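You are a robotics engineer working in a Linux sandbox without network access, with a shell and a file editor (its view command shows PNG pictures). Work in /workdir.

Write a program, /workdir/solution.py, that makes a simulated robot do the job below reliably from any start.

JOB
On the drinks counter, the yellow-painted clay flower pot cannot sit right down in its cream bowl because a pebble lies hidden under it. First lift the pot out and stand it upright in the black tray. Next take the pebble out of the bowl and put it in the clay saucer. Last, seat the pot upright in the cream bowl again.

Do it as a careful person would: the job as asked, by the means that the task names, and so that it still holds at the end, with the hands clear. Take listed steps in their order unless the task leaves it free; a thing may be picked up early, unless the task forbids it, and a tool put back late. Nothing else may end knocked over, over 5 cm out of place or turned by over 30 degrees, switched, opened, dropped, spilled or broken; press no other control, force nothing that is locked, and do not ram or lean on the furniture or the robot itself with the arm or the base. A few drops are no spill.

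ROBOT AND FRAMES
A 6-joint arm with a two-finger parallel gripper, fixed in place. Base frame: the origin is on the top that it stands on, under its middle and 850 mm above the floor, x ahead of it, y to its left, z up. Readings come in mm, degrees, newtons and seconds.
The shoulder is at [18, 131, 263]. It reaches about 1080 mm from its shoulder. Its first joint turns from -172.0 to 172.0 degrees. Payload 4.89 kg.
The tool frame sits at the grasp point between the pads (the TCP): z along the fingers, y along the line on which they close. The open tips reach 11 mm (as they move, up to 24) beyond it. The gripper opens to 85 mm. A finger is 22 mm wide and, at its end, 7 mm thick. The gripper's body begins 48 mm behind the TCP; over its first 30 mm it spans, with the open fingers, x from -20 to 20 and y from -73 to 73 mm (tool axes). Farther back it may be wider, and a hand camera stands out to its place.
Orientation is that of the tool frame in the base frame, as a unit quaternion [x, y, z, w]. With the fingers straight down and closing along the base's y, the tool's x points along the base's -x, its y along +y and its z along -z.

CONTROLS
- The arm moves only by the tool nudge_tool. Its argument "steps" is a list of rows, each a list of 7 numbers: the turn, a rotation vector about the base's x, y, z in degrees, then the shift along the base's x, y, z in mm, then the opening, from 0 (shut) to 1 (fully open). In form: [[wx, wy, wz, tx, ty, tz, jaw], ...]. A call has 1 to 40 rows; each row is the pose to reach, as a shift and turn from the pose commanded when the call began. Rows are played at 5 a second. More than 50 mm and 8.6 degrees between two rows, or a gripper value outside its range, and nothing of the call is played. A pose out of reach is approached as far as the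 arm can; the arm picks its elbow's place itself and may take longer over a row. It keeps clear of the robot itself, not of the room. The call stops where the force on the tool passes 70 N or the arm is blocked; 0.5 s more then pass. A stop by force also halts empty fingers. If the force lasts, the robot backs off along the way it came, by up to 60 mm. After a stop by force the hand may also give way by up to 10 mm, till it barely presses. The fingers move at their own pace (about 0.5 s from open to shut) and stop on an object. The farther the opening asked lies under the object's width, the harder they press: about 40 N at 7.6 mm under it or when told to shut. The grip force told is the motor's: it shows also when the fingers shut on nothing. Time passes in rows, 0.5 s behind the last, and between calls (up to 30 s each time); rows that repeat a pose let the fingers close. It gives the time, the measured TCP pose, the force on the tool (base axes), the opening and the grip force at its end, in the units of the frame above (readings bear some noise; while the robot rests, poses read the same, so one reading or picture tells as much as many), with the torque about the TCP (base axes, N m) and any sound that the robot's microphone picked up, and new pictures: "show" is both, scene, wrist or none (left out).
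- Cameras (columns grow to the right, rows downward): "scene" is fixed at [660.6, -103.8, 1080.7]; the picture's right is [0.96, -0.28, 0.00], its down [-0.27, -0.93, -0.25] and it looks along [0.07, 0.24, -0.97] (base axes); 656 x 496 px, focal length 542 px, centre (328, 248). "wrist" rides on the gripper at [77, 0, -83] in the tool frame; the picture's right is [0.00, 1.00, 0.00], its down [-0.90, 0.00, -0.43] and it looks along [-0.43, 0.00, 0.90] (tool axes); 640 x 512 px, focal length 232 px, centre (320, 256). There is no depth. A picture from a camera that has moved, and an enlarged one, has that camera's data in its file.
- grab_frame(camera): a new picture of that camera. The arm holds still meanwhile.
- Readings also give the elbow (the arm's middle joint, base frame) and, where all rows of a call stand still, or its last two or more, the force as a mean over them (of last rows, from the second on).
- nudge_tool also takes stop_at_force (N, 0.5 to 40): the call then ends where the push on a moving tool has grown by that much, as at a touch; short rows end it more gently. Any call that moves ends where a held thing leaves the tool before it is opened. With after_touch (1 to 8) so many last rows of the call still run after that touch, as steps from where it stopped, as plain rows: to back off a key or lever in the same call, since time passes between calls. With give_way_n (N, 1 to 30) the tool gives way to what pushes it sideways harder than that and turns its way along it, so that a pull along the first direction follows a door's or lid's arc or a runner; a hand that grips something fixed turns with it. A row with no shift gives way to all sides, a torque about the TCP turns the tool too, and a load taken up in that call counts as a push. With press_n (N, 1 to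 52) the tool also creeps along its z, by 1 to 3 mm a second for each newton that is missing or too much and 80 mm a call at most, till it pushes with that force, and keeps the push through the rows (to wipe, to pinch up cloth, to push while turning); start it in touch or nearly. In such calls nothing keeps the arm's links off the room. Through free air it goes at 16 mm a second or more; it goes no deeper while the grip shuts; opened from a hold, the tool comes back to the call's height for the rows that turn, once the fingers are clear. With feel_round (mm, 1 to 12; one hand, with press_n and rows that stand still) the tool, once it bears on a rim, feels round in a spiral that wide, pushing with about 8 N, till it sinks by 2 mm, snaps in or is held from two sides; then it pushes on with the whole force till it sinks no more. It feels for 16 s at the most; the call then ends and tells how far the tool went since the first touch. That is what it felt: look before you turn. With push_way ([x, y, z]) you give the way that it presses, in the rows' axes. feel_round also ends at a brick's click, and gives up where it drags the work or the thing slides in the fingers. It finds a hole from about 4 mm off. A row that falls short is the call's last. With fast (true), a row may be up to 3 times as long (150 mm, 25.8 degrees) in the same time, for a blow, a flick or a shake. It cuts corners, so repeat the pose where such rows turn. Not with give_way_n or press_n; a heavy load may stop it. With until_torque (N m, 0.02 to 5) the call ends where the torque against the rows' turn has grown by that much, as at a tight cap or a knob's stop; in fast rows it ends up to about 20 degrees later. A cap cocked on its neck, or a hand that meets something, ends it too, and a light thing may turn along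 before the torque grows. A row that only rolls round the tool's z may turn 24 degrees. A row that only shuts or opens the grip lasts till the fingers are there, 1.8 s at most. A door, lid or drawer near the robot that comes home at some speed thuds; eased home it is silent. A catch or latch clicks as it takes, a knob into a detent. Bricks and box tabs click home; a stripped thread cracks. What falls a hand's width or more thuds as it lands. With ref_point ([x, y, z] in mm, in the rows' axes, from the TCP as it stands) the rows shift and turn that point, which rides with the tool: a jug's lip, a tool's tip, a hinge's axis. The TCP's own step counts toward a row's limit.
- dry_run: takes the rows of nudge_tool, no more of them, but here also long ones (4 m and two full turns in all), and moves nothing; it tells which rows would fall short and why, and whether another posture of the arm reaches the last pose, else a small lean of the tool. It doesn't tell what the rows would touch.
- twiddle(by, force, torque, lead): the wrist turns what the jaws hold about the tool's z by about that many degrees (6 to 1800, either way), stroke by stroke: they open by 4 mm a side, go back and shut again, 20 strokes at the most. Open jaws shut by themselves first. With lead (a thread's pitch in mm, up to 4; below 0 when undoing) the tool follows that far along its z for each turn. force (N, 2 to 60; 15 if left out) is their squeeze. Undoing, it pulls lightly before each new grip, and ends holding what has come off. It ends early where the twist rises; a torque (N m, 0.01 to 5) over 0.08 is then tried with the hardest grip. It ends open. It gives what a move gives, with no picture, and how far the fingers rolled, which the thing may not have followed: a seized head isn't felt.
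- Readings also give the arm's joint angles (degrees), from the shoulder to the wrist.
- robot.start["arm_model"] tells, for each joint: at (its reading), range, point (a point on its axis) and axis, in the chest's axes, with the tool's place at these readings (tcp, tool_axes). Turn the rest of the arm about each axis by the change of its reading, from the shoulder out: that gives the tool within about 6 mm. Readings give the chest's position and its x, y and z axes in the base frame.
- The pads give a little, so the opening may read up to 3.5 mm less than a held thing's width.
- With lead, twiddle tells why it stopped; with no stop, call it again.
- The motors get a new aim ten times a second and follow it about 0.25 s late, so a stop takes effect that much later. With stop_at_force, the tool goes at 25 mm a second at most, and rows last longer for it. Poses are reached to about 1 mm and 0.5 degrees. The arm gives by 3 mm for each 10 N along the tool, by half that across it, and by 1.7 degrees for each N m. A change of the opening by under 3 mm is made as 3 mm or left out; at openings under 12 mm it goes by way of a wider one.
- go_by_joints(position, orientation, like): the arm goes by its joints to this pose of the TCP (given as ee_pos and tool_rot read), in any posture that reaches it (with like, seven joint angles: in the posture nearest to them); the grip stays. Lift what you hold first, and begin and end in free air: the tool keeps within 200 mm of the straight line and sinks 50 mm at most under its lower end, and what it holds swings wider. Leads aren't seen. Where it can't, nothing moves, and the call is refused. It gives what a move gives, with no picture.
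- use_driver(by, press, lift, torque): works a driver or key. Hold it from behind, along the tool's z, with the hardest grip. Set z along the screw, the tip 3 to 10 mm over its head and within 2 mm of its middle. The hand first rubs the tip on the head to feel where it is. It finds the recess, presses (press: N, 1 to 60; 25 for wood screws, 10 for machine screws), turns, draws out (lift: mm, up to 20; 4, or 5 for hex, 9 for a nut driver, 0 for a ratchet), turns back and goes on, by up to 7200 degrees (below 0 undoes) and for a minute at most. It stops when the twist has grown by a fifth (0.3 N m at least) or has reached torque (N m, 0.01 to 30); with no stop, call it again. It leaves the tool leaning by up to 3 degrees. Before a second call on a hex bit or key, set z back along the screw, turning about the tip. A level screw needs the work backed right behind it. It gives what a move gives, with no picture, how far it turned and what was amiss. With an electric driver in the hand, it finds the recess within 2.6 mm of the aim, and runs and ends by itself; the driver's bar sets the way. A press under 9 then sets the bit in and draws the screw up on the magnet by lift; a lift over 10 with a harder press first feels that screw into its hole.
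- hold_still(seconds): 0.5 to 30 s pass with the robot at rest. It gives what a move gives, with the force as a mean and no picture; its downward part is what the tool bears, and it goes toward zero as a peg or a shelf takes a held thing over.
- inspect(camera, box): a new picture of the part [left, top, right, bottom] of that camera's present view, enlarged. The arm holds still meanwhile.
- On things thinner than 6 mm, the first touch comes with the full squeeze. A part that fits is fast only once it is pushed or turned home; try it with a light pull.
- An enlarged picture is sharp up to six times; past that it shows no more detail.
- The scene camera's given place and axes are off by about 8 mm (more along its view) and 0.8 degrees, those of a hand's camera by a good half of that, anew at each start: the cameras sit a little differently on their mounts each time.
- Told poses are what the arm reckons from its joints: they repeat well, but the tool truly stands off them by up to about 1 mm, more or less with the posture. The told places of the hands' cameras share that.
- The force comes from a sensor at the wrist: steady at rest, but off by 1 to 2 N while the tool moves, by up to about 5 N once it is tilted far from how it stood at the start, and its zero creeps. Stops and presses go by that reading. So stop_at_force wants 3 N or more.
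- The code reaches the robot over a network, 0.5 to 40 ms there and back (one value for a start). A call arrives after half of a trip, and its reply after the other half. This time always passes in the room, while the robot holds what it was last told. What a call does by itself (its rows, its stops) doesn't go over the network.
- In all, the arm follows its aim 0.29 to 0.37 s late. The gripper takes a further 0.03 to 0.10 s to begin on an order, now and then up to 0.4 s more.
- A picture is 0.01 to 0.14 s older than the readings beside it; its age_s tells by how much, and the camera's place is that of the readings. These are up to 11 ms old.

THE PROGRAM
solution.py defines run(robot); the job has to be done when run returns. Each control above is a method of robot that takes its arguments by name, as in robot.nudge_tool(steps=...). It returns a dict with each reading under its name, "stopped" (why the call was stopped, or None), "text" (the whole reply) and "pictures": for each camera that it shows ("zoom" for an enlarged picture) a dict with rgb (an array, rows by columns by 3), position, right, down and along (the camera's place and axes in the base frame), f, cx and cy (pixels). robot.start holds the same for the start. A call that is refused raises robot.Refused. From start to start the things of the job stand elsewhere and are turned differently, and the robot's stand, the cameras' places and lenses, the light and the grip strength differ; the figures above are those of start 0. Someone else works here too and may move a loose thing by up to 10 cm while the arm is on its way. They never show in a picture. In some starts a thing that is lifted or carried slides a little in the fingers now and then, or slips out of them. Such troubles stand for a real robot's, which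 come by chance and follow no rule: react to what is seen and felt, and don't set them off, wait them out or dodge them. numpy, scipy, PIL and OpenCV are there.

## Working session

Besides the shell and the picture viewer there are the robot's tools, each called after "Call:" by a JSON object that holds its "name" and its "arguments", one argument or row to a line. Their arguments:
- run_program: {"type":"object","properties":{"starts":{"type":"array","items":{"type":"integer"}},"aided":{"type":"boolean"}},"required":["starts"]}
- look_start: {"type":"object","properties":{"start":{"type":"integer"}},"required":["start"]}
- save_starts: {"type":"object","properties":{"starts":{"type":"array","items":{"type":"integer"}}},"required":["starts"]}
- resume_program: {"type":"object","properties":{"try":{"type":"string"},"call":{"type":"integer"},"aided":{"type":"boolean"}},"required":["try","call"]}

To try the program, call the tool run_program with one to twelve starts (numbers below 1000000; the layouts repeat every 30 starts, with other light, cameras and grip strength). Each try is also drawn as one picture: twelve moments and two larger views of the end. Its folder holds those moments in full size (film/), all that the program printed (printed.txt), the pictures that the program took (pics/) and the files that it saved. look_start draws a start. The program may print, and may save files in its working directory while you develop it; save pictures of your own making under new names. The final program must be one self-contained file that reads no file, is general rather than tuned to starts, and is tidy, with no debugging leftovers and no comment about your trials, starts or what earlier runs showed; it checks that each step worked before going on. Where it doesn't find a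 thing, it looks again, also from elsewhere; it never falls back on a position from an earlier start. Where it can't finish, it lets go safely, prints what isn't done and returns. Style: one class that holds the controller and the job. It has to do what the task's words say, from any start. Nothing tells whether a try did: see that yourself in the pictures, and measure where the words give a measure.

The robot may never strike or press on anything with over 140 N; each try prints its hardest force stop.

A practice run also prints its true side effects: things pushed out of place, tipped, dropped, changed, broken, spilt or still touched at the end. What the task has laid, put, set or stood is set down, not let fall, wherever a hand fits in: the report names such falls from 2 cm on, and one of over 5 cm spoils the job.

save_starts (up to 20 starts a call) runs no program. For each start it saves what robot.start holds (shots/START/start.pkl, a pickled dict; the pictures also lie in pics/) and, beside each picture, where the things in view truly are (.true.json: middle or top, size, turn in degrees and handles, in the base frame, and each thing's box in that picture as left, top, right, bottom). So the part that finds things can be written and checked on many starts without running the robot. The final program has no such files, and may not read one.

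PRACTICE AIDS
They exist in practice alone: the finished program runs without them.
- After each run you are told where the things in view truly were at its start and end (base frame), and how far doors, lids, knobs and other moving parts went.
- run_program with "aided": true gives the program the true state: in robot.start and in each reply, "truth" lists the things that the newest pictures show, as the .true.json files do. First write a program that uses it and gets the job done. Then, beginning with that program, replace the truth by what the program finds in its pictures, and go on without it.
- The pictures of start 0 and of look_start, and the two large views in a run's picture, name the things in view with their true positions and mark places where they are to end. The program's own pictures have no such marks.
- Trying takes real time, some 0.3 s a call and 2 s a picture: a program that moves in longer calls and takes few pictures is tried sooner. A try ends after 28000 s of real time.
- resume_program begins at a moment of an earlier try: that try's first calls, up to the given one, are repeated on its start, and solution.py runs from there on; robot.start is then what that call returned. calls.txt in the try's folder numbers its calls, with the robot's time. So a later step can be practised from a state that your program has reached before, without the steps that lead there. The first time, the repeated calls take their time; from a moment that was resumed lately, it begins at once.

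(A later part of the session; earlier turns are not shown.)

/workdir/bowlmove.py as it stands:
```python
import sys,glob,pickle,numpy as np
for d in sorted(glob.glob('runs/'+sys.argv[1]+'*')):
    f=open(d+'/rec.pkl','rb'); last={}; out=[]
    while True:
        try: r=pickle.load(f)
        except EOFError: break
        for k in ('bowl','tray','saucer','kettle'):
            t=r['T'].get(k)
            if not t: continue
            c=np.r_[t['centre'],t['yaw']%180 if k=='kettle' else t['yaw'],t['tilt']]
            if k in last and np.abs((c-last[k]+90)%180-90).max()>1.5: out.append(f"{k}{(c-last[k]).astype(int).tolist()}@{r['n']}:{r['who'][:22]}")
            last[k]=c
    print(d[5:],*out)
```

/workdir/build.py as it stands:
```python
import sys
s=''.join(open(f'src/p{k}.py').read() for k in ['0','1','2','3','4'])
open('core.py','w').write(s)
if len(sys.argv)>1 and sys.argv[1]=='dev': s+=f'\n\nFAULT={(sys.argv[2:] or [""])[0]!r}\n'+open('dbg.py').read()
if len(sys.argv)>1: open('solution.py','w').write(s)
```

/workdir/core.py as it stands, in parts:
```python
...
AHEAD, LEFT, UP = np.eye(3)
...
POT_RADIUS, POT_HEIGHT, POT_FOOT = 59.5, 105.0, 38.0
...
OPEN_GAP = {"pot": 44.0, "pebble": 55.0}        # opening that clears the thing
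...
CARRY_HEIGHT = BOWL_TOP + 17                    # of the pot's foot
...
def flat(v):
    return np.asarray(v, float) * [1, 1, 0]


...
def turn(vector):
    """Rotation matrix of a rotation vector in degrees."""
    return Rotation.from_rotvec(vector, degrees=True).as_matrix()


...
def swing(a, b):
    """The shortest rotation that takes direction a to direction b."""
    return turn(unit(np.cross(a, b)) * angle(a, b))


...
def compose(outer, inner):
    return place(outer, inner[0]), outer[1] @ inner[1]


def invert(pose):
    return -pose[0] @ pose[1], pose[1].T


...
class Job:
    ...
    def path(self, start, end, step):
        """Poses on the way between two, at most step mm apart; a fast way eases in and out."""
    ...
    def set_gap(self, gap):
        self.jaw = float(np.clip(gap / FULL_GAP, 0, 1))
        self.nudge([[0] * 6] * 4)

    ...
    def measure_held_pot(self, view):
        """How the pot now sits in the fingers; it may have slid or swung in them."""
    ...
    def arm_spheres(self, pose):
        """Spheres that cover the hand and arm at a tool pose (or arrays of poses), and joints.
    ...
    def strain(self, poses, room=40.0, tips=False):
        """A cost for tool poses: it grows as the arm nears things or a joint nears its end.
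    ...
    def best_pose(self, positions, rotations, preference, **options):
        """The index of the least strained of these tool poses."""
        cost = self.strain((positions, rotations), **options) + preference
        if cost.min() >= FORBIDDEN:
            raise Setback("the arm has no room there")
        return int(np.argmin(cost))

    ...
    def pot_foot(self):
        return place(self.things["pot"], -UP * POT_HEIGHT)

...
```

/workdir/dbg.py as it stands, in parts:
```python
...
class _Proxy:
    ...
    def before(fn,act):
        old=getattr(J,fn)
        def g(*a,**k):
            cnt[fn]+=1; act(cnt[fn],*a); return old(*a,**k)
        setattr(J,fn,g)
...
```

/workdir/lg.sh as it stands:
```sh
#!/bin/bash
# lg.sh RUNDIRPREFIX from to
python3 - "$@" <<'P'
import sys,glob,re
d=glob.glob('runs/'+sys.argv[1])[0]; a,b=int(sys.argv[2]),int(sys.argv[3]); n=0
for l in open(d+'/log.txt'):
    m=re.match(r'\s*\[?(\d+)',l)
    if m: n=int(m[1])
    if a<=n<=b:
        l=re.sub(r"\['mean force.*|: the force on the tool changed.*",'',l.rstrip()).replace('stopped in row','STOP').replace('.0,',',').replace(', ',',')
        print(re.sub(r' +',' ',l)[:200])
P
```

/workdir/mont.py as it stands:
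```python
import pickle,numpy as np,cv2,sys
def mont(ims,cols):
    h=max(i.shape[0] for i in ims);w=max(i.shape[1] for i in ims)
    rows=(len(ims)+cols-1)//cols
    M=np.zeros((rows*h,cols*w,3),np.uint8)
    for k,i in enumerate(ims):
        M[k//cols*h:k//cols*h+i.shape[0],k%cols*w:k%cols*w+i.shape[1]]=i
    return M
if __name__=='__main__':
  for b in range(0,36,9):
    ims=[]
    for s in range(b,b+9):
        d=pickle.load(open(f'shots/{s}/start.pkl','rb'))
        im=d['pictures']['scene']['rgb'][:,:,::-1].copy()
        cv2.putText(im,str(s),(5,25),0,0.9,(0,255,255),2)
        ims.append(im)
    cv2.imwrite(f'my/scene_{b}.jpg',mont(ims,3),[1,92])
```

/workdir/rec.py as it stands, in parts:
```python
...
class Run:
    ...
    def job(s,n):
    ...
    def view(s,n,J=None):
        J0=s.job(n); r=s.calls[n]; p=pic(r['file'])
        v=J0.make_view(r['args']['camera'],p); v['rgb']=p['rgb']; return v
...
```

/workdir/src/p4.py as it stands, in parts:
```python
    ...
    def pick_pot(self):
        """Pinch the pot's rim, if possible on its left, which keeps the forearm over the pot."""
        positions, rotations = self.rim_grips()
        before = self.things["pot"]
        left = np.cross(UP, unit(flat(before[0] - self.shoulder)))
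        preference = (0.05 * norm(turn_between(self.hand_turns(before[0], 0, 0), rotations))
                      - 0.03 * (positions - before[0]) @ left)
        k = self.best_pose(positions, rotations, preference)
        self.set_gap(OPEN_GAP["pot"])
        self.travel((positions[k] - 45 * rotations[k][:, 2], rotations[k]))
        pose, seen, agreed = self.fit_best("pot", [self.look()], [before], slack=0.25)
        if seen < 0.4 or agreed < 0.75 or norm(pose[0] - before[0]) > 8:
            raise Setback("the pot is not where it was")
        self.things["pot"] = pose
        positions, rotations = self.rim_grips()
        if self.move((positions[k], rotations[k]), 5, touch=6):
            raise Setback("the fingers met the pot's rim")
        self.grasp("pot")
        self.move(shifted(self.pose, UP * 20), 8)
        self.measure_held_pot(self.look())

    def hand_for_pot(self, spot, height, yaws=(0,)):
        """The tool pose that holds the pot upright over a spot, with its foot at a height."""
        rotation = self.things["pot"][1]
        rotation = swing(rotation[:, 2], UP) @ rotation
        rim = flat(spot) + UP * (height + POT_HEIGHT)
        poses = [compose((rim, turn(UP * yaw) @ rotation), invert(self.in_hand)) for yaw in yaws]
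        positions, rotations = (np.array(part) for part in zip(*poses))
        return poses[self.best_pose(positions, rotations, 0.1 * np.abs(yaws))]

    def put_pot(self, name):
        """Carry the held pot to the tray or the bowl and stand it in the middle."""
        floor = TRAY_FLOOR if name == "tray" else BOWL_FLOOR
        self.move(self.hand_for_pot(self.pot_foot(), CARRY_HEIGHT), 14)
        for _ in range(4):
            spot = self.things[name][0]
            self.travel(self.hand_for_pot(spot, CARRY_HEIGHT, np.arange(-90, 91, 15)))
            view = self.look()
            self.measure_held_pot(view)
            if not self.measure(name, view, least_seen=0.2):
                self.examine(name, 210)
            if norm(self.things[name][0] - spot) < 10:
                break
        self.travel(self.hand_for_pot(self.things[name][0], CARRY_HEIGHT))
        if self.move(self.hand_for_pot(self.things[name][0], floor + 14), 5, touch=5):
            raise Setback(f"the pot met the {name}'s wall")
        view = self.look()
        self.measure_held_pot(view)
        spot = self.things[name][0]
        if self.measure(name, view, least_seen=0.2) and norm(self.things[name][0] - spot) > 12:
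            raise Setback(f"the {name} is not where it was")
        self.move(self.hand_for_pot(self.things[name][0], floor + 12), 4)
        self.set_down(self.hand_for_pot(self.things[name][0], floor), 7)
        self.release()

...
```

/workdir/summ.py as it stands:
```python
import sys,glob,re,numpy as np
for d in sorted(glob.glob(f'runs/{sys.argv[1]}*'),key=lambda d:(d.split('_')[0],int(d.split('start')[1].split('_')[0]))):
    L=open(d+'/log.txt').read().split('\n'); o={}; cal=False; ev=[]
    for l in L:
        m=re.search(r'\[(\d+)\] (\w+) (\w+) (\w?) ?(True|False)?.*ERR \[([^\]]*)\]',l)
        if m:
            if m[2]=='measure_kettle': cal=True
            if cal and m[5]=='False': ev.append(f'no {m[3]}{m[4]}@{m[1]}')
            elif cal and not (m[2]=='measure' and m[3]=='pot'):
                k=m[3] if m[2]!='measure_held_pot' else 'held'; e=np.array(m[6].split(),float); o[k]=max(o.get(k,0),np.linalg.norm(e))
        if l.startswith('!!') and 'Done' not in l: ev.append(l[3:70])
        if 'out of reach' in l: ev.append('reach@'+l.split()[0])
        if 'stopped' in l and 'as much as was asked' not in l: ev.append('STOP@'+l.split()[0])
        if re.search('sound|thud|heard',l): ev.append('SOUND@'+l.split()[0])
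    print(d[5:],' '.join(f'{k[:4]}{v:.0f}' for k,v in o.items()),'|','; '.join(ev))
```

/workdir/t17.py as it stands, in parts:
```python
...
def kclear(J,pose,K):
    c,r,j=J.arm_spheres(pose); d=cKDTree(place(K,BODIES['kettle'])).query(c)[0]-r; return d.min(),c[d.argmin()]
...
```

Call:
{"name": "run_program", "arguments": {
  "starts": [86,89,90,71,80,97,95,99],
  "aided": true
}}

```text
start 86: the program ran to its end; ended at 67 s after 30 calls; force stops 0; side effects: none; picture: runs/016_start86/film.png
truly, at the start (base frame, mm): painted flower pot middle [933.0, 79.0, 107.0], turned -89.0 degrees; soil block tray middle [624.0, 116.0, 43.0], turned -12.0 degrees; painted pebble middle [953.0, 81.0, 46.0], turned -89.0 degrees; large clay saucer middle [1080.0, -92.0, 41.0], turned 161.0 degrees; snack bowl middle [952.0, 80.0, 61.0], turned -90.0 degrees
truly, at the end (base frame, mm): painted flower pot middle [933.0, 82.0, 107.0], turned -89.0 degrees; soil block tray middle [624.0, 116.0, 43.0], turned -12.0 degrees; painted pebble middle [954.0, 82.0, 46.0], turned -89.0 degrees; large clay saucer middle [1080.0, -92.0, 41.0], turned 161.0 degrees; snack bowl middle [952.0, 80.0, 61.0], turned -90.0 degrees; kettle lid middle [804.0, -211.0, 245.0], turned to -0.0 degrees (shut 0.0, open 82.0); kettle switch middle [752.0, -114.0, 68.0], turned to 0.0 degrees (shut 0.0, open 14.0); kettle middle [776.0, -210.0, 144.0], turned 180.0 degrees; popcorn maker switch middle [1114.0, -204.0, 163.0], turned to -0.0 degrees (shut 0.0, open 44.0)
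truly, parts that move: kettle lid turns from 0 (shut) to 82 (open) degrees: -0 at the start, -0 to -0 on the way, -0 at the end; kettle switch turns from 0 (shut) to 14 (open) degrees: 0 at the start, 0 to 0 on the way, 0 at the end; popcorn maker switch turns from 0 (shut) to 44 (open) degrees: -0 at the start, -0 to -0 on the way, -0 at the end; spoons drawer slides from 0 (shut) to 330 (open) mm: 0 at the start, 0 to 0 on the way, 0 at the end
Setback: the arm has no room there
Setback: the arm has no room there
Setback: the arm has no room there
Setback: the arm has no room there
Setback: the arm has no room there
Setback: the arm has no room there
Setback: the arm has no room there
Setback: the arm has no room there
Setback: the arm has no room there
Setback: the arm has no room there
Not done: stand the pot in the tray; put the pebble in the saucer; seat the pot in the bowl

start 89: the program ran to its end; ended at 152 s after 88 calls; force stops 0; side effects: none; picture: runs/016_start89/film.png
truly, at the start (base frame, mm): painted flower pot middle [851.0, 125.0, 107.0], turned -89.0 degrees; soil block tray middle [499.0, 18.0, 43.0], turned -67.0 degrees; large clay saucer middle [1098.0, -79.0, 43.0], turned -168.0 degrees; snack bowl middle [870.0, 126.0, 61.0], turned -90.0 degrees
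truly, at the end (base frame, mm): painted flower pot middle [869.0, 128.0, 88.0], turned -94.0 degrees; soil block tray middle [499.0, 18.0, 43.0], turned -67.0 degrees; painted pebble middle [1092.0, -79.0, 49.0], turned -38.0 degrees; large clay saucer middle [1098.0, -79.0, 43.0], turned -168.0 degrees; snack bowl middle [868.0, 127.0, 61.0], turned -91.0 degrees; kettle lid middle [805.0, -211.0, 245.0], turned to -0.0 degrees (shut 0.0, open 82.0); kettle switch middle [753.0, -113.0, 68.0], turned to 0.0 degrees (shut 0.0, open 14.0); kettle middle [777.0, -210.0, 144.0], turned -180.0 degrees; kettle base middle [808.0, -210.0, 42.0], turned 180.0 degrees; popcorn maker switch middle [1114.0, -204.0, 163.0], turned to -0.0 degrees (shut 0.0, open 44.0)
truly, parts that move: kettle lid turns from 0 (shut) to 82 (open) degrees: -0 at the start, -0 to -0 on the way, -0 at the end; kettle switch turns from 0 (shut) to 14 (open) degrees: 0 at the start, 0 to 0 on the way, 0 at the end; popcorn maker switch turns from 0 (shut) to 44 (open) degrees: -0 at the start, -0 to -0 on the way, -0 at the end; spoons drawer slides from 0 (shut) to 330 (open) mm: 0 at the start, 0 to 0 on the way, 0 at the end; drink mats drawer slides from 0 (shut) to 330 (open) mm: 0 at the start, 0 to 0 on the way, 0 at the end
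Done: the pebble lies in the saucer and the pot sits upright in the bowl.

start 90: the program ran to its end; ended at 152 s after 88 calls; force stops 0; side effects: none; picture: runs/016_start90/film.png
truly, at the start (base frame, mm): painted flower pot middle [887.0, 79.0, 107.0], turned -89.0 degrees; soil block tray middle [693.0, 39.0, 43.0], turned 55.0 degrees; painted pebble middle [907.0, 81.0, 46.0], turned -89.0 degrees; large clay saucer middle [1114.0, 81.0, 41.0], turned 10.0 degrees; snack bowl middle [906.0, 80.0, 61.0], turned -90.0 degrees
truly, at the end (base frame, mm): painted flower pot middle [904.0, 77.0, 88.0], turned -93.0 degrees; soil block tray middle [693.0, 39.0, 43.0], turned 55.0 degrees; painted pebble middle [1112.0, 83.0, 48.0], turned -18.0 degrees; large clay saucer middle [1114.0, 81.0, 41.0], turned 10.0 degrees; snack bowl middle [904.0, 78.0, 61.0], turned -93.0 degrees; popcorn maker switch middle [1014.0, -204.0, 163.0], turned to -0.0 degrees (shut 0.0, open 44.0); kettle lid middle [704.0, -211.0, 245.0], turned to -0.0 degrees (shut 0.0, open 82.0); kettle middle [676.0, -210.0, 144.0], turned 180.0 degrees; kettle base middle [708.0, -210.0, 42.0], turned 180.0 degrees
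truly, parts that move: kettle lid turns from 0 (shut) to 82 (open) degrees: -0 at the start, -0 to -0 on the way, -0 at the end; kettle switch turns from 0 (shut) to 14 (open) degrees: 0 at the start, 0 to 0 on the way, 0 at the end; popcorn maker switch turns from 0 (shut) to 44 (open) degrees: -0 at the start, -0 to -0 on the way, -0 at the end; spoons drawer slides from 0 (shut) to 330 (open) mm: 0 at the start, 0 to 0 on the way, 0 at the end
Done: the pebble lies in the saucer and the pot sits upright in the bowl.

start 71: the program ran to its end; ended at 155 s after 91 calls; force stops 0; side effects: none; picture: runs/016_start71/film.png
truly, at the start (base frame, mm): painted flower pot middle [870.0, 79.0, 107.0], turned -89.0 degrees; soil block tray middle [559.0, 89.0, 43.0], turned -43.0 degrees; large clay saucer middle [1112.0, 80.0, 41.0], turned -27.0 degrees; snack bowl middle [889.0, 80.0, 61.0], turned -90.0 degrees; patio heater dial middle [595.0, -445.0, 425.0], turned to -0.0 degrees (shut 0.0, open 140.0); kettle lid middle [705.0, -211.0, 245.0], turned to -0.0 degrees (shut 0.0, open 82.0); festoon dimmer dial middle [705.0, -445.0, 425.0], turned to -0.0 degrees (shut 0.0, open 140.0); kettle middle [677.0, -210.0, 144.0], turned -180.0 degrees; kettle switch middle [653.0, -113.0, 68.0], turned to 0.0 degrees (shut 0.0, open 14.0)
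truly, at the end (base frame, mm): painted flower pot middle [888.0, 80.0, 88.0], turned -94.0 degrees; soil block tray middle [559.0, 89.0, 43.0], turned -43.0 degrees; painted pebble middle [1111.0, 80.0, 48.0], turned -15.0 degrees; large clay saucer middle [1112.0, 80.0, 41.0], turned -27.0 degrees; snack bowl middle [888.0, 80.0, 61.0], turned -91.0 degrees; kettle lid middle [705.0, -211.0, 245.0], turned to -0.0 degrees (shut 0.0, open 82.0); popcorn maker switch middle [1014.0, -204.0, 163.0], turned to -0.0 degrees (shut 0.0, open 44.0); kettle middle [677.0, -210.0, 144.0], turned -180.0 degrees; kettle base middle [708.0, -210.0, 42.0], turned 180.0 degrees
truly, parts that move: patio heater dial turns from 0 (shut) to 140 (open) degrees: -0 at the start, -0 to -0 on the way, -0 at the end; kettle lid turns from 0 (shut) to 82 (open) degrees: -0 at the start, -0 to -0 on the way, -0 at the end; festoon dimmer dial turns from 0 (shut) to 140 (open) degrees: -0 at the start, -0 to -0 on the way, -0 at the end; kettle switch turns from 0 (shut) to 14 (open) degrees: 0 at the start, 0 to 0 on the way, 0 at the end; popcorn maker switch turns from 0 (shut) to 44 (open) degrees: -0 at the start, -0 to -0 on the way, -0 at the end; drink mats drawer slides from 0 (shut) to 330 (open) mm: 0 at the start, 0 to 0 on the way, 0 at the end; soda maker guard door turns from 0 (shut) to 105 (open) degrees: 0 at the start, 0 to 0 on the way, 0 at the end; spoons drawer slides from 0 (shut) to 330 (open) mm: 0 at the start, 0 to 0 on the way, 0 at the end
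Done: the pebble lies in the saucer and the pot sits upright in the bowl.

start 80: the program ran to its end; ended at 147 s after 87 calls; force stops 0; side effects: none; picture: runs/016_start80/film.png
truly, at the start (base frame, mm): painted flower pot middle [765.0, 79.0, 107.0], turned -89.0 degrees; soil block tray middle [524.0, 102.0, 43.0], turned 133.0 degrees; large clay saucer middle [1031.0, -87.0, 41.0], turned -60.0 degrees; snack bowl middle [784.0, 80.0, 61.0], turned -90.0 degrees
truly, at the end (base frame, mm): painted flower pot middle [783.0, 80.0, 88.0], turned -95.0 degrees; soil block tray middle [524.0, 102.0, 43.0], turned 133.0 degrees; painted pebble middle [1031.0, -97.0, 48.0], turned -62.0 degrees; large clay saucer middle [1031.0, -87.0, 41.0], turned -60.0 degrees; snack bowl middle [782.0, 80.0, 61.0], turned -90.0 degrees; kettle lid middle [804.0, -211.0, 245.0], turned to -0.0 degrees (shut 0.0, open 82.0); kettle switch middle [752.0, -114.0, 68.0], turned to 0.0 degrees (shut 0.0, open 14.0); kettle middle [776.0, -210.0, 144.0], turned 180.0 degrees; kettle base middle [808.0, -210.0, 42.0], turned 180.0 degrees
truly, parts that move: kettle lid turns from 0 (shut) to 82 (open) degrees: -0 at the start, -0 to -0 on the way, -0 at the end; kettle switch turns from 0 (shut) to 14 (open) degrees: 0 at the start, 0 to 0 on the way, 0 at the end; drink mats drawer slides from 0 (shut) to 330 (open) mm: 0 at the start, 0 to 0 on the way, 0 at the end; popcorn maker switch turns from 0 (shut) to 44 (open) degrees: -0 at the start, -0 to -0 on the way, -0 at the end; spoons drawer slides from 0 (shut) to 330 (open) mm: 0 at the start, 0 to 0 on the way, 0 at the end
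Done: the pebble lies in the saucer and the pot sits upright in the bowl.

start 97: the program ran to its end; ended at 157 s after 87 calls; force stops 0; side effects: none; picture: runs/016_start97/film.png
truly, at the start (base frame, mm): painted flower pot middle [700.0, 79.0, 107.0], turned -89.0 degrees; soil block tray middle [441.0, -13.0, 43.0], turned -117.0 degrees; large clay saucer middle [1073.0, -28.0, 41.0], turned -76.0 degrees; snack bowl middle [719.0, 80.0, 61.0], turned -90.0 degrees; kettle lid middle [805.0, -211.0, 245.0], turned to -0.0 degrees (shut 0.0, open 82.0); kettle switch middle [753.0, -113.0, 68.0], turned to 0.0 degrees (shut 0.0, open 14.0); kettle middle [777.0, -210.0, 144.0], turned -180.0 degrees; drink mats drawer middle [597.0, 36.0, -93.0], slid to 0.0 (shut 0.0, open 330.0)
truly, at the end (base frame, mm): painted flower pot middle [719.0, 79.0, 88.0], turned -94.0 degrees; soil block tray middle [441.0, -13.0, 43.0], turned -117.0 degrees; painted pebble middle [1071.0, -30.0, 48.0], turned -46.0 degrees; large clay saucer middle [1073.0, -28.0, 41.0], turned -76.0 degrees; snack bowl middle [718.0, 79.0, 61.0], turned -91.0 degrees; kettle lid middle [805.0, -211.0, 245.0], turned to -0.0 degrees (shut 0.0, open 82.0); kettle switch middle [753.0, -113.0, 68.0], turned to 0.0 degrees (shut 0.0, open 14.0); kettle middle [777.0, -210.0, 144.0], turned -180.0 degrees; kettle base middle [808.0, -210.0, 42.0], turned 180.0 degrees; drink mats drawer middle [597.0, 36.0, -93.0], slid to 0.0 (shut 0.0, open 330.0)
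truly, parts that move: kettle lid turns from 0 (shut) to 82 (open) degrees: -0 at the start, -0 to -0 on the way, -0 at the end; kettle switch turns from 0 (shut) to 14 (open) degrees: 0 at the start, 0 to 0 on the way, 0 at the end; drink mats drawer slides from 0 (shut) to 330 (open) mm: 0 at the start, 0 to 0 on the way, 0 at the end; popcorn maker switch turns from 0 (shut) to 44 (open) degrees: -0 at the start, -0 to -0 on the way, -0 at the end; spoons drawer slides from 0 (shut) to 330 (open) mm: 0 at the start, 0 to 0 on the way, 0 at the end
Done: the pebble lies in the saucer and the pot sits upright in the bowl.

start 95: the program ran to its end; ended at 158 s after 90 calls; force stops 0; side effects: none; picture: runs/016_start95/film.png
truly, at the start (base frame, mm): painted flower pot middle [634.0, 129.0, 107.0], turned -89.0 degrees; soil block tray middle [314.0, 122.0, 43.0], turned 70.0 degrees; large clay saucer middle [1015.0, -14.0, 41.0], turned 153.0 degrees; snack bowl middle [653.0, 130.0, 61.0], turned -90.0 degrees; kettle switch middle [703.0, -63.0, 68.0], turned to 0.0 degrees (shut 0.0, open 14.0)
truly, at the end (base frame, mm): painted flower pot middle [652.0, 130.0, 88.0], turned -94.0 degrees; soil block tray middle [314.0, 122.0, 43.0], turned 70.0 degrees; painted pebble middle [1017.0, -20.0, 48.0], turned -69.0 degrees; large clay saucer middle [1015.0, -14.0, 41.0], turned 153.0 degrees; snack bowl middle [652.0, 130.0, 61.0], turned -92.0 degrees; kettle lid middle [755.0, -161.0, 245.0], turned to -0.0 degrees (shut 0.0, open 82.0); kettle switch middle [703.0, -63.0, 68.0], turned to 0.0 degrees (shut 0.0, open 14.0); kettle middle [727.0, -160.0, 144.0], turned -180.0 degrees; kettle base middle [758.0,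 -160.0, 42.0], turned 180.0 degrees
truly, parts that move: kettle switch turns from 0 (shut) to 14 (open) degrees: 0 at the start, 0 to 0 on the way, 0 at the end; kettle lid turns from 0 (shut) to 82 (open) degrees: -0 at the start, -0 to -0 on the way, -0 at the end; popcorn maker switch turns from 0 (shut) to 44 (open) degrees: -0 at the start, -0 to -0 on the way, -0 at the end
Done: the pebble lies in the saucer and the pot sits upright in the bowl.

start 99: the program ran to its end; ended at 156 s after 90 calls; force stops 0; side effects: none; picture: runs/016_start99/film.png
truly, at the start (base frame, mm): painted flower pot middle [851.0, 95.0, 107.0], turned -89.0 degrees; soil block tray middle [507.0, 156.0, 43.0], turned -166.0 degrees; large clay saucer middle [1051.0, 48.0, 41.0], turned -99.0 degrees; snack bowl middle [870.0, 96.0, 61.0], turned -90.0 degrees; kettle lid middle [804.0, -161.0, 245.0], turned to -0.0 degrees (shut 0.0, open 82.0); kettle switch middle [752.0, -64.0, 68.0], turned to 0.0 degrees (shut 0.0, open 14.0)
truly, at the end (base frame, mm): painted flower pot middle [868.0, 96.0, 88.0], turned -87.0 degrees; soil block tray middle [507.0, 156.0, 43.0], turned -166.0 degrees; painted pebble middle [1048.0, 46.0, 48.0], turned -52.0 degrees; large clay saucer middle [1051.0, 48.0, 41.0], turned -99.0 degrees; snack bowl middle [868.0, 96.0, 61.0], turned -91.0 degrees; kettle lid middle [804.0, -161.0, 245.0], turned to -0.0 degrees (shut 0.0, open 82.0); kettle switch middle [752.0, -64.0, 68.0], turned to 0.0 degrees (shut 0.0, open 14.0); kettle middle [777.0, -160.0, 144.0], turned 180.0 degrees; kettle base middle [808.0, -160.0, 42.0], turned 180.0 degrees; popcorn maker switch middle [1114.0, -154.0, 163.0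], turned to -0.0 degrees (shut 0.0, open 44.0)
truly, parts that move: kettle lid turns from 0 (shut) to 82 (open) degrees: -0 at the start, -0 to -0 on the way, -0 at the end; kettle switch turns from 0 (shut) to 14 (open) degrees: 0 at the start, 0 to 0 on the way, 0 at the end; popcorn maker switch turns from 0 (shut) to 44 (open) degrees: -0 at the start, -0 to -0 on the way, -0 at the end; spoons drawer slides from 0 (shut) to 330 (open) mm: 0 at the start, 0 to 0 on the way, 0 at the end; drink mats drawer slides from 0 (shut) to 330 (open) mm: 0 at the start, 0 to 0 on the way, 0 at the end
Done: the pebble lies in the saucer and the pot sits upright in the bowl.
```

```bash
cd /workdir; ./lg.sh 016_start86 0 40; python3 summ.py 016; python3 bowlmove.py 016; grep leant runs/016*/log.txt; cat rec.py; cat t17.py
```

```text
 [1] measure pot s True [915.3 64.3 124.8] lean 20.5 ERR [-17.7 -14.7 17.8] tilt 20 yaw -89.0 ev1.10,0.12,0.12 s1.00a1.00
 [1] measure saucer s True [1065.1 -102.7 49.9] ERR [-14.9 -10.7] tilt 0 yaw 161.0 ev1.10,0.48,0.12 s1.00a1.00
 [1] measure tray s True [616.2 104.5 53.8] yaw 167 ERR [ -7.8 -11.5] tilt 0 yaw -12.0 ev1.10,0.20,0.19 s1.00a1.00
2 survey>examine 6.8 [896.1,65.7,339.6] F [0.4,0.6,0.2] gap 85.3 0.1 q [26,66]
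 [3] measure pot w True [928.9 75.6 106.7] lean 17.0 ERR [-4.1 -3.4 -0.3] tilt 20 yaw -89.0 ev1.10,0.68 s1.00a1.00
4 survey>examine 10.5 [902.4,100.5,325.9] F [0.9,0.7,-0.6] gap 85.3 0.0 q [22,-17]
5 survey>examine 13.8 [908,133,313.5] F [0.7,0.7,-0.2] gap 85.3 0.0 q [20,-90]
 [6] measure pot w True [933.4 82.1 109.6] lean 18.9 ERR [0.4 3.1 2.6] tilt 20 yaw -89.0 ev1.10,0.60,0.31 s1.00a1.00
7 survey>examine 18.1 [887.6,81.5,323.0] F [0,1.1,-1.6] gap 85.3 0.0 q [52,-9]
 [8] measure pot w True [937.9 75.9 113.8] lean 30.3 ERR [ 4.9 -3.1 6.8] tilt 20 yaw -89.0 ev1.10,0.44,0.42 s1.00a1.00
 [8] fit_pot pot [932.1 79.9 103.3] lean 20.0 ERR [-0.9 0.9 -3.7] tilt 20 yaw -89.0 s1.00a1.00
9 survey>examine 23.5 [1003.1,-27.6,261.2] F [0.5,1.9,-0.6] gap 85.3 0.0 q [32,-138]
 [10] measure saucer w True [1077.8 -87.1 49.6] ERR [-2.2 4.9] tilt 0 yaw 161.0 ev1.04 s1.00a1.00
 [10] measure saucer w True [1078.2 -96.4 50.1] ERR [-1.8 -4.4] tilt 0 yaw 161.0 ev0.85,0.26,0.16 s0.73a1.00
 [10] measure saucer w True [1078.7 -86.7 49.8] ERR [-1.3 5.3] tilt 0 yaw 161.0 ev1.05 s1.00a1.00
 [10] measure saucer w True [1082.4 -92.9 50. ] ERR [ 2.4 -0.9] tilt 0 yaw 161.0 ev1.04,0.19 s0.85a0.95
 [10] measure saucer w True [1077.8 -87.1 49.6] ERR [-2.2 4.9] tilt 0 yaw 161.0 ev1.03 s1.00a1.00
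11 survey>examine 27.2 [620.8,163.3,278.7] F [1,0.8,0.3] gap 85.3 0.1 q [93,-73]
 [12] measure tray w True [624.8 120. 53.6] yaw 168 ERR [0.8 4. ] tilt 0 yaw -12.0 ev1.10,0.10,0.10 s1.00a1.00
 [12] measure tray w True [624.7 113.6 54.8] yaw 168 ERR [ 0.7 -2.4] tilt 0 yaw -12.0 ev1.06,0.15,0.12 s0.92a0.98
 [12] measure tray w True [625.1 121.2 54.6] yaw 168 ERR [1.1 5.2] tilt 0 yaw -12.0 ev1.02,0.27 s0.94a1.00
 [12] measure tray w False [625.1 121.2 54.6] yaw 168 ERR [1.1 5.2] tilt 0 yaw -12.0 s0.19a1.00 s0.23a1.00 s0.23a1.00 s0.23a1.00
 [12] measure tray w False [625.1 121.2 54.6] yaw 168 ERR [1.1 5.2] tilt 0 yaw -12.0 ev0.12,0.08 s0.02a0.00 s0.00a0.00 s0.00a0.00
 [12] measure tray w True [624.8 120. 53.6] yaw 168 ERR [0.8 4. ] tilt 0 yaw -12.0 ev1.10,0.10,0.10 s1.00a1.00
 [12] measure_kettle kettle [ 808. -206. 30.] yaw 0 ERR [0. 4.] tilt 0 yaw 180.0 ev1.38,0.76,0.51 ev2.43 {'wrist': array([ 1.1, 2.7, 0.2, 0.1, 0.3,-0.1]),'scene': array([ 3.3,11.6,12. ,-0.1,-0.2, 0.2]
13 pot_rests_in>examine 34.0 [920.5,72,284.5] F [-0.5,0.4,-0.4] gap 85.3 0.0 q [26,50]
 [14] measure pot w True [931. 80.1 107.1] lean 18.5 ERR [-2. 1.1 0.1] tilt 20 yaw -89.0 ev1.10,0.30,0.11 s1.00a1.00
15 pot_rests_in>examine 37.3 [902.6,80.6,284.8] F [0.2,1.1,-1.3] gap 85.3 0.0 q [52,-9]
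 [16] measure pot w True [930.9 82.1 108.6] lean 21.4 ERR [-2.1 3.1 1.6] tilt 20 yaw -89.0 ev1.10,0.42,0.42 s1.00a1.00
 [16] fit_pot pot [932.5 80. 104.8] lean 20.5 ERR [-0.5 1. -2.2] tilt 20 yaw -89.0 s1.00a1.00
17 pick_pot>set_gap 39.2 [902.6,80.6,284.8] F [0.3,1.3,-1.2] gap 44.1 0.1 q [52,-9] 
18 pick_pot 41.4 [912.6,141.4,188.1] F [0.2,1.2,-1.1] gap 44.1 0.1 q [61,14]
20 pick_pot 44.0 [925.9,135,146.3] F [0.4,1.6,-0.8] gap 44.1 0.2 q [59,13]
21 pick_pot>grasp>set_gap 45.7 [925.8,135,146.6] F [0,0.8,0.3] gap 6.1 40.0 q [59,14] 
22 pick_pot 47.0 [925.6,134.9,166.3] F [0.8,1.8,-3.9] gap 6.1 40.1 q [59,13]
 [23] measure_held_pot pot w [933.4 79.6 120. ] lean 20.5 ERR [ 0.4 -1.4 -5. ] tilt 20 yaw -89.0 s0.54a1.00 [ -0.3 -55. 3.9]
!! Setback: the arm has no room there
!! Setback: the arm has no room there
!! Setback: the arm has no room there
!! Setback: the arm has no room there
!! Setback: the arm has no room there
!! Setback: the arm has no room there
!! Setback: the arm has no room there
!! Setback: the arm has no room there
!! Setback: the arm has no room there
!! Setback: the arm has no room there
24 put_back 49.0 [926.3,135.1,216.4] F [0.7,2.1,-4.2] gap 6.1 39.9 q [56,13]
25 put_back>lower 53.7 [926.1,136,186.5] F [0.3,1.1,-3.9] gap 6.1 39.8 q [57,14]
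26 put_back>lower 58.4 [925.4,134.2,156.6] F [0.7,2,-4.4] gap 6.1 40.1 q [59,13]
27 put_back>lower 60.8 [926.4,135.8,148.1] F [0.1,1.8,-2.1] gap 6.1 39.9 q [59,14] ['STOP 9
28 put_back>release>set_gap 62.7 [926.4,135.8,148.1] F [0.2,1.8,-0.7] gap 44.1 0.1 q [59,14] 
29 put_back>release 65.0 [907.8,147.2,203.7] F [0.7,2.1,-1.7] gap 44.1 0.1 q [61,14]
30 67.0 [907.3,146.9,319.7] F [0.6,2.2,-1.0] gap 44.1 0.1 q [52,14]
!! Not done: stand the pot in the tray; put the pebble in the saucer; seat the pot in the bowl
016_start71 kett0 pot3 held5 tray2 bowl3 pebb4 sauc3 | no bowlw@64
016_start80 kett4 pot4 held3 tray1 bowl1 pebb4 sauc2 | no bowlw@60
016_start86 kett4 pot2 held5 | Setback: the arm has no room there; Setback: the arm has no room there; Setback: the arm has no room there; Setback: the arm has no room there; Setback: the arm has no room there; Setback: the arm has no room there; Setback: the arm has no room there; Setback: the arm has no room there; Setback: the arm has no room there; Setback: the arm has no room there; Not done: stand the pot in the tray; put the pebble in the saucer; 
016_start89 kett5 pot3 held5 tray1 bowl1 pebb4 sauc1 | no bowlw@61
016_start90 kett6 pot4 held5 tray3 bowl2 pebb4 sauc2 | no bowlw@62
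016_start95 kett4 pot6 held4 tray3 bowl2 pebb4 sauc2 | no bowlw@63
016_start97 kett4 pot2 held4 tray3 bowl2 pebb4 sauc3 | no bowlw@60
016_start99 kett4 pot4 held4 tray2 bowl2 pebb3 sauc3 | no bowlw@63
016_start71
016_start80
016_start86
016_start89
016_start90 bowl[-1, -1, -1, -2, -1]@23:pick_pot
016_start95
016_start97
016_start99
import pickle,glob,json,types,numpy as np,cv2,os
from core import *
from mont import mont
np.set_printoptions(precision=1,suppress=True,linewidth=200)
def pic(f):
    c=json.load(open(f+'.json')); c={k:(np.array(v) if isinstance(v,list) else v) for k,v in c.items()}; c['rgb']=cv2.imread(f+'.png')[:,:,::-1]; return c
class Run:
    def __init__(s,pre):
        s.dir=f'runs/{pre}' if os.path.isdir(f'runs/{pre}') else sorted(glob.glob(f'runs/{pre}*'))[0]; s.calls={}
        f=open(s.dir+'/rec.pkl','rb')
        files=[x[:-4] for x in sorted(glob.glob(s.dir+'/pics/*.png'),key=lambda x:int(os.path.basename(x).split('_')[0])) if not os.path.basename(x).startswith('000')]
        while True:
            try: r=pickle.load(f)
            except EOFError: break
            if r['name'] in('grab_frame','inspect') and files: r['file']=files.pop(0)
            s.calls[r['n']]=r
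        s.start=int(s.dir.split('start')[1].split('_')[0])
    def job(s,n):
        r=s.calls[n]
        d=pickle.load(open(s.dir+'/start.pkl','rb')) if os.path.exists(s.dir+'/start.pkl') else pickle.load(open(f'shots/{s.start}/start.pkl','rb'))
        J=Job(types.SimpleNamespace(start=d))
        J.things=dict(r['things']); J.camera_errors=dict(r['errors']); J.holding=r['holding']; J.in_hand=r['in_hand']
        k=n
        while k and 'ee_pos' not in s.calls[k]['reply']: k-=1
        if k: J.note(s.calls[k]['reply'])
        return J
    def view(s,n,J=None):
        J0=s.job(n); r=s.calls[n]; p=pic(r['file'])
        v=J0.make_view(r['args']['camera'],p); v['rgb']=p['rgb']; return v
    def T(s,n): return s.calls[n]['T']
from rec import *
import sys
def kclear(J,pose,K):
    c,r,j=J.arm_spheres(pose); d=cKDTree(place(K,BODIES['kettle'])).query(c)[0]-r; return d.min(),c[d.argmin()]
def true_k(R):
    for n in sorted(R.calls):
        t=R.T(n).get('base')
        if t: return (flat(t['centre'])+UP*COUNTER,np.eye(3))
if __name__=='__main__':
  for run,ns in (('015_start69',(69,70,72)),('015_start74',(65,76,77,89,101,102,116)),('013_start69',(141,154,168))):
    R=Run(run); K=true_k(R)
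    for n in ns:
        J=R.job(n); a=kclear(J,J.pose,J.things['kettle']); b=kclear(J,J.pose,K)
        print(run,n,'est %.1f true %.1f'%(a[0],b[0]),b[1]-K[0],'elbow',R.calls[n]['reply']['joint angles'][3])
  for d in sorted(glob.glob('runs/010*')+glob.glob('runs/012*')+glob.glob('runs/013*')):
    R=Run(os.path.basename(d)); K=true_k(R); o=[]
    for n,c in R.calls.items():
        if c['name']=='nudge_tool' and 'kettle' in c['things']:
            J=R.job(n); o.append((round(kclear(J,J.pose,K)[0]),round(kclear(J,J.pose,J.things['kettle'])[0]),n,c['who'][:18]))
    print(d[5:],sorted(o)[:2])
```

View /workdir/runs/016_start86/film.png

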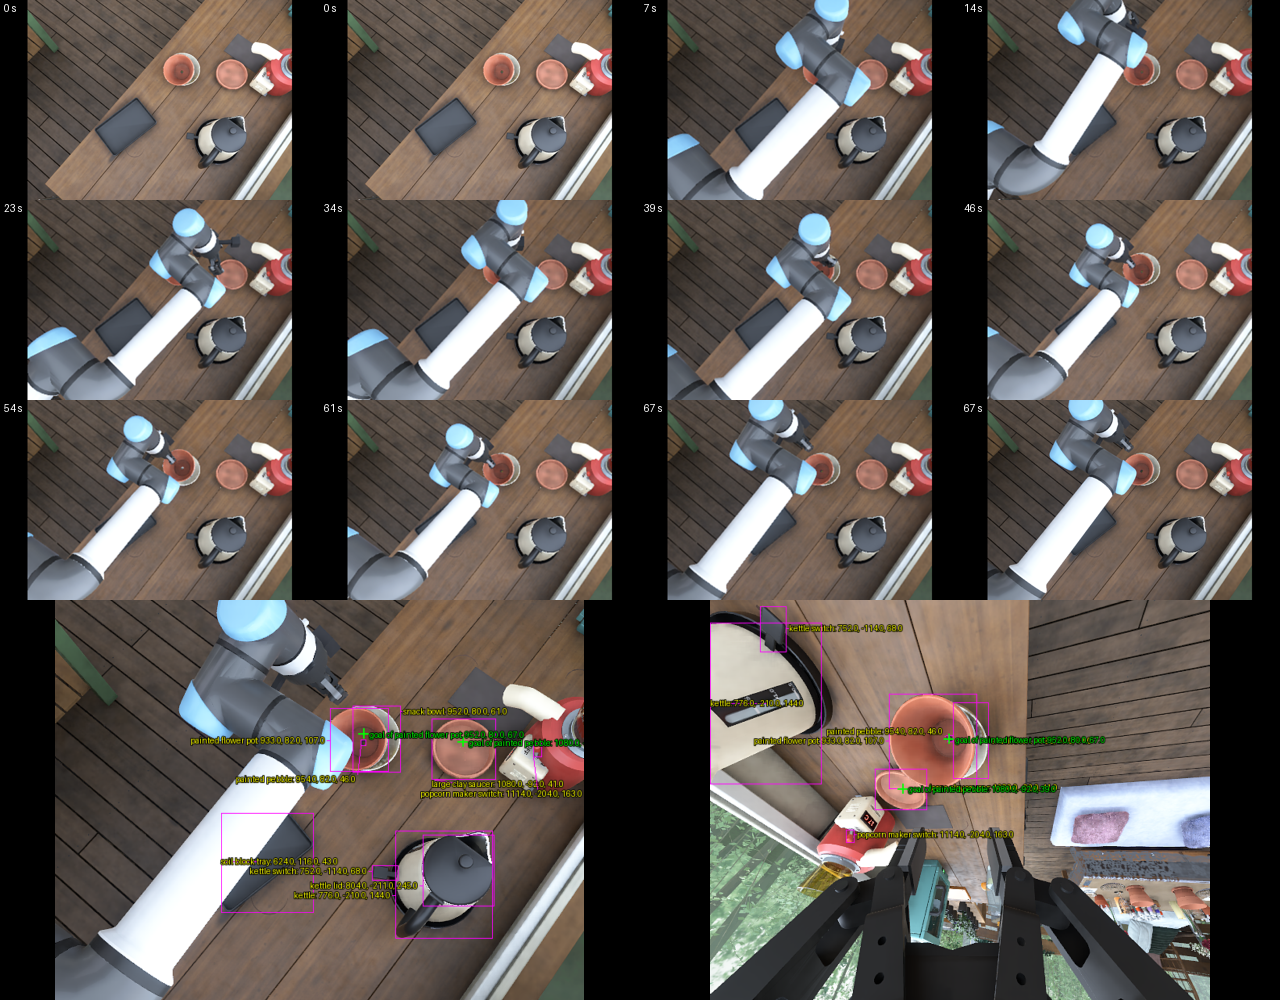

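```bash
cd /workdir; cat > t19.py <<'E'
from rec import *
from t17 import kclear
R=Run('016_start86'); J=R.job(23)
v=R.view(23); J.measure_held_pot(v)
print(J.pot_foot())
rotation=J.things['pot'][1]; rotation=swing(rotation[:,2],UP)@rotation
for h in (CARRY_HEIGHT,70,50):
  for yaw in range(-90,91,15):
    rim=flat(J.pot_foot())+UP*(h+POT_HEIGHT)
    p=compose((rim,turn(UP*yaw)@rotation),invert(J.in_hand))
    c,r,j=J.arm_spheres(p); print(h,yaw,p[0],j,'k %.0f'%kclear(J,p,J.things['kettle'])[0])
print(J.ranges)
E
python3 t19.py; grep -l . runs/*start26*/log.txt runs/*start56*/log.txt; ./lg.sh 013_start56 17 32
```

```text
[951.4  78.3  71.7]
107.0 -90 [1005.4   69.1  206.1] [ -4.3  77.3 -86.8  67.1  88.5  95.5] k 147
107.0 -75 [1005.9   83.4  206.1] [ -2.9  77.3 -90.2  67.1  90.9  82.2] k 155
107.0 -60 [1002.8   97.3  206.1] [ -1.4  77.3 -87.4  67.6  93.2  68.8] k 163
107.0 -45 [996.1 110.  206.1] [ -0.1  77.3 -78.4  68.6  95.4  55.3] k 173
107.0 -30 [986.3 120.5 206.1] [  1.1  77.3 -63.8  70.1  97.4  41.5] k 182
107.0 -15 [974.2 128.1 206.1] [  2.   77.2 -44.3  72.1  98.9  27.3] k 189
107.0 0 [960.6 132.3 206.1] [  2.5  77.2 -21.1  74.4  99.9  12.7] k 194
107.0 15 [946.3 132.8 206.1] [  2.7  71.4  12.   83.2 100.3  -2.3] k 205
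107.0 30 [932.3 129.6 206.1] [  2.5  61.9  31.5  96.   99.9 -17.8] k 205
107.0 45 [919.7 123.  206.1] [  1.7  56.5  42.6 104.3  98.9 -33.7] k 195
107.0 60 [909.2 113.2 206.1] [  0.6  52.7  50.4 110.6  97.1 -49.9] k 182
107.0 75 [901.6 101.1 206.1] [ -0.9  50.   55.9 115.1  94.7 -66.3] k 158
107.0 90 [897.3  87.4 206.1] [ -2.7  48.4  59.2 117.7  91.8 -82.9] k 139
70 -90 [1005.4   69.1  169.1] [ -4.3  79.6 -79.4  69.4  88.5  95.5] k 121
70 -75 [1005.9   83.4  169.1] [ -2.9  79.6 -82.9  69.4  90.9  82.2] k 130
70 -60 [1002.8   97.3  169.1] [ -1.4  79.6 -80.   69.9  93.2  68.8] k 140
70 -45 [996.1 110.  169.1] [ -0.1  79.7 -71.   70.9  95.4  55.3] k 150
70 -30 [986.3 120.5 169.1] [  1.1  79.7 -56.4  72.5  97.4  41.5] k 159
70 -15 [974.2 128.1 169.1] [  2.   79.7 -36.9  74.5  98.9  27.3] k 167
70 0 [960.6 132.3 169.1] [  2.5  79.7 -13.6  76.9  99.9  12.7] k 172
70 15 [946.3 132.8 169.1] [  2.7  70.3  19.6  89.7 100.3  -2.3] k 183
70 30 [932.3 129.6 169.1] [  2.5  62.8  35.2 100.6  99.9 -17.8] k 177
70 45 [919.7 123.  169.1] [  1.7  57.9  45.4 108.5  98.9 -33.7] k 166
70 60 [909.2 113.2 169.1] [  0.6  54.4  52.9 114.7  97.1 -49.9] k 155
70 75 [901.6 101.1 169.1] [ -0.9  51.9  58.1 119.2  94.7 -66.3] k 143
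70 90 [897.3  87.4 169.1] [ -2.7  50.3  61.3 121.8  91.8 -82.9] k 127
50 -90 [1005.4   69.1  149.1] [ -4.3  80.9 -76.   70.7  88.5  95.5] k 107
50 -75 [1005.9   83.4  149.1] [ -2.9  80.9 -79.5  70.6  90.9  82.2] k 116
50 -60 [1002.8   97.3  149.1] [ -1.4  80.9 -76.7  71.2  93.2  68.8] k 127
50 -45 [996.1 110.  149.1] [ -0.1  80.9 -67.7  72.2  95.4  55.3] k 138
50 -30 [986.3 120.5 149.1] [  1.1  81.  -53.   73.8  97.4  41.5] k 148
50 -15 [974.2 128.1 149.1] [  2.   81.  -33.5  75.8  98.9  27.3] k 156
50 0 [960.6 132.3 149.1] [  2.5  81.  -10.3  78.2  99.9  12.7] k 161
50 15 [946.3 132.8 149.1] [  2.7  70.4  22.2  92.5 100.3  -2.3] k 171
50 30 [932.3 129.6 149.1] [  2.5  63.5  36.7 102.8  99.9 -17.8] k 162
50 45 [919.7 123.  149.1] [  1.7  58.9  46.6 110.7  98.9 -33.7] k 151
50 60 [909.2 113.2 149.1] [  0.6  55.4  53.9 116.8  97.1 -49.9] k 139
50 75 [901.6 101.1 149.1] [ -0.9  53.   59.1 121.2  94.7 -66.3] k 127
50 90 [897.3  87.4 149.1] [ -2.7  51.5  62.2 123.8  91.8 -82.9] k 116
[[-170.  170.]
 [ -95.  112.]
 [   2.  164.]
 [ -66.  273.]
 [-170.  170.]
 [-175.  175.]]
runs/008_start26/log.txt
runs/013_start56/log.txt
17 pot_rests_in>examine 37.6 [910.6,85.7,284.1] F [0.3,-0.9,-0.6] gap 85.3 0.2 q [49,-9]
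 [18] measure pot w True [937.9 75.3 110.8] lean 30.2 ERR [ 4.9 -3.7 3.8] tilt 20 yaw -89.0 ev1.10,0.46,0.42 s1.00a1.00
 [18] fit_pot pot [934.6 77.6 104.4] lean 20.7 ERR [ 1.6 -1.4 -2.6] tilt 20 yaw -89.0 s1.00a1.00
19 pick_pot>set_gap 39.4 [910.6,85.7,284.0] F [0.2,-1.2,-0.5] gap 43.5 0.1 q [49,-9] 
20 pick_pot 41.5 [894.5,141.2,178.9] F [1.3,-1.5,0.0] gap 43.5 0.0 q [70,-6]
22 pick_pot 43.9 [909.9,132.8,140.4] F [0.4,-1,-1.1] gap 43.5 0.0 q [68,-7]
23 pick_pot>grasp>set_gap 45.7 [910.2,133,140.8] F [2.6,-0.7,0.8] gap 6.0 29.2 q [68,-7] 
24 pick_pot 46.9 [910.2,132.6,160.5] F [1.4,-1.6,-3.2] gap 6.0 29.0 q [67,-7]
 [25] measure_held_pot pot w [933.2 77.9 122.7] lean 21.5 ERR [ 2.2 -2.1 -2.3] tilt 20 yaw -91.0 s0.54a0.92 s0.54a0.92 s0.56a0.89 s0.54a0.92 [ 2.2 -55. 1.6]
26 drop>set_gap 48.9 [910.6,132.5,160.5] F [0.8,-1.2,-0.6] gap 60.3 0.0 q [67,-7] 
 FAKE DROP pot
!! Setback: fake slip
27 back_off>set_gap 50.2 [910.6,132.5,160.5] F [0.8,-1.4,-0.8] gap 60.3 0.0 q [67,-7] 
28 back_off 52.5 [899.2,139.2,227.4] F [0.4,-1.7,-0.7] gap 60.3 0.1 q [67,-6]
29 pot_rests_in>examine 56.1 [919.9,70,299.4] F [-0.5,0.6,0.0] gap 60.3 0.0 q [23,50]
 [30] measure pot w True [932. 80.4 107.6] lean 18.7 ERR [1. 0.4 0.6] tilt 20 yaw -93.0 ev1.10,0.59,0.49 s1.00a1.00
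31 pot_rests_in>examine 59.3 [902.9,77.4,285.4] F [-0.6,0.1,0.1] gap 60.3 0.0 q [52,-10]
 [32] measure pot w True [929.8 83.1 108.8] lean 20.7 ERR [-1.2 3.1 1.8] tilt 20 yaw -93.0 ev1.10,0.52,0.42 s1.00a1.00
 [32] fit_pot pot [932.8 80.5 103.6] lean 20.0 ERR [ 1.8 0.5 -3.4] tilt 20 yaw -93.0 s1.00a1.00
```

```bash
cd /workdir; python3 - <<'E'
s=open('src/p4.py').read()
old=s[s.index("    def hand_for_pot("):s.index("    def put_pot(")]
new='''    def hand_for_pot(self, spot, height, turn_cost=3.0):
        """The tool pose that holds the pot upright over a spot, with its foot at a height.

        The pot is turned about its axis where that eases the arm by more than turn_cost a degree.
        """
        rotation = self.things["pot"][1]
        rotation = swing(rotation[:, 2], UP) @ rotation
        rim = flat(spot) + UP * (height + POT_HEIGHT)
        yaws = np.arange(-90, 91, 15)
        poses = [compose((rim, turn(UP * yaw) @ rotation), invert(self.in_hand)) for yaw in yaws]
        positions, rotations = (np.array(part) for part in zip(*poses))
        return poses[self.best_pose(positions, rotations, turn_cost * np.abs(yaws))]

'''
s=s.replace(old,new)
s=s.replace("self.hand_for_pot(spot, CARRY_HEIGHT, np.arange(-90, 91, 15))","self.hand_for_pot(spot, CARRY_HEIGHT, turn_cost=0.1)")
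old='''        k = self.best_pose(positions, rotations, preference)
        self.set_gap(OPEN_GAP["pot"])
'''
new='''        righting = swing(before[1][:, 2], UP)
        foot = flat(self.pot_foot()) + UP * CARRY_HEIGHT
        lifted = foot + (positions - self.pot_foot()) @ righting.T, righting @ rotations
        k = self.best_pose(positions, rotations, preference + np.minimum(self.strain(lifted), 100))
        self.set_gap(OPEN_GAP["pot"])
'''
assert old in s
s=s.replace(old,new)
open('src/p4.py','w').write(s)
E
python3 build.py
cat > t20.py <<'E'
from rec import *
import sys
class Stop(Exception): pass
for d in sorted(glob.glob('runs/016*')+glob.glob('runs/010*')):
    R=Run(os.path.basename(d)); out=[]
    for n,c in R.calls.items():
        if c['who']=='pick_pot>set_gap':
            J=R.job(n); J.set_gap=lambda g:None
            def tr(p): raise Stop(p)
            J.travel=tr
            try: J.pick_pot()
            except Stop as e:
                p=e.args[0]; old=R.calls[n+1]['reply']['ee_pos']; 
                out.append(f'{n} new-old {p[0]-old} q{J.arm_spheres(p)[2][[2,5]]}')
    print(d[5:],*out)
E
python3 t20.py
```

```text
010_start0 18 new-old [-0.3 -0.3 -0.3] q[79.7 -6. ] 81 new-old [ 0.  -0.3 -0.2] q[98.6 -8.9]
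010_start11 18 new-old [ 0.4 -0.2  0.4] q[83.2 -6. ] 109 new-old [ 0.5 -0.1  0.4] q[117.7  -0.5]
010_start12 18 new-old [-0.4  0.3  0.4] q[83.8 -4.3] 68 new-old [0.6 0.4 0. ] q[115.9  -2.6]
010_start13 17 new-old [0.2 0.  0.3] q[107.5  -5.1] 66 new-old [-0.1 -0.8 -0.7] q[146.2  -6.1]
010_start14 18 new-old [ 0.2 -0.3 -0.2] q[94.2 -4. ] 68 new-old [-0.3  0.1 -0. ] q[132.   -2.2]
010_start15 17 new-old [0.3 0.1 0.3] q[115.9   6.2] 81 new-old [ 0.4 -0.2  0.3] q[133.3   0.7]
010_start16 17 new-old [-0.3 -0.9 -0.3] q[103.8  -7.1] 66 new-old [-0.6  0.6  0.2] q[140.7 -11.3]
010_start17 17 new-old [ 0.1  0.2 -0.3] q[99.6  5.2] 67 new-old [-0.2 -0.2 -0.2] q[125.  -3.]
010_start18 18 new-old [ 0.  -0.7 -0.6] q[107.1  -5.1] 67 new-old [-0.3  0.  -0.1] q[128.2   0.4]
010_start19 18 new-old [ 0.1 -0.3 -0.8] q[86.8 -6.4] 67 new-old [-0.6 -0.2  0.2] q[114.6 -10.2]
010_start21 17 new-old [-0.1  0.8 -0.2] q[92.9  9.9] 67 new-old [-0.2  0.1 -0.3] q[138.4  -7.7]
010_start6 17 new-old [-0.6 -0.6 -0.6] q[81.7 12. ] 67 new-old [ 0.1 -0.6  0. ] q[129.6  -2.5]
016_start71 18 new-old [-0.3 -0.6 -0.1] q[79.8  4.5] 70 new-old [ 0.2 -1.  -0.6] q[117.5  -1.9]
016_start80 17 new-old [ 0.3 -0.6  0.2] q[103.5  -5.1] 66 new-old [-0.5 -0.1  0.4] q[122.   -0.1]
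016_start86 17 new-old [-20.1   0.2  -7.2] q[70.3 -6.3]
016_start89 17 new-old [-0.1  0.3  0.1] q[85.  -2.5] 67 new-old [-1.  -0.1  0. ] q[126.7  -0.9]
016_start90 18 new-old [-0.4  0.5  0.1] q[78.8 -6.1] 68 new-old [ 0.3 -0.5 -0.4] q[97.3 -8.2]
016_start95 20 new-old [-0.1  0.5 -0. ] q[126.   -7.4] 69 new-old [ 0.4 -0.1  0.7] q[145.8  11.8]
016_start97 17 new-old [ 0.1 -0.8  0.1] q[114.2  -4.9] 66 new-old [ 0.4 -0.6 -0.2] q[135.6  -6.2]
016_start99 19 new-old [-0.2  0.4  0.8] q[85.7 -4.5] 69 new-old [ 0.6 -0.2  0.3] q[123.3  -1.8]
```

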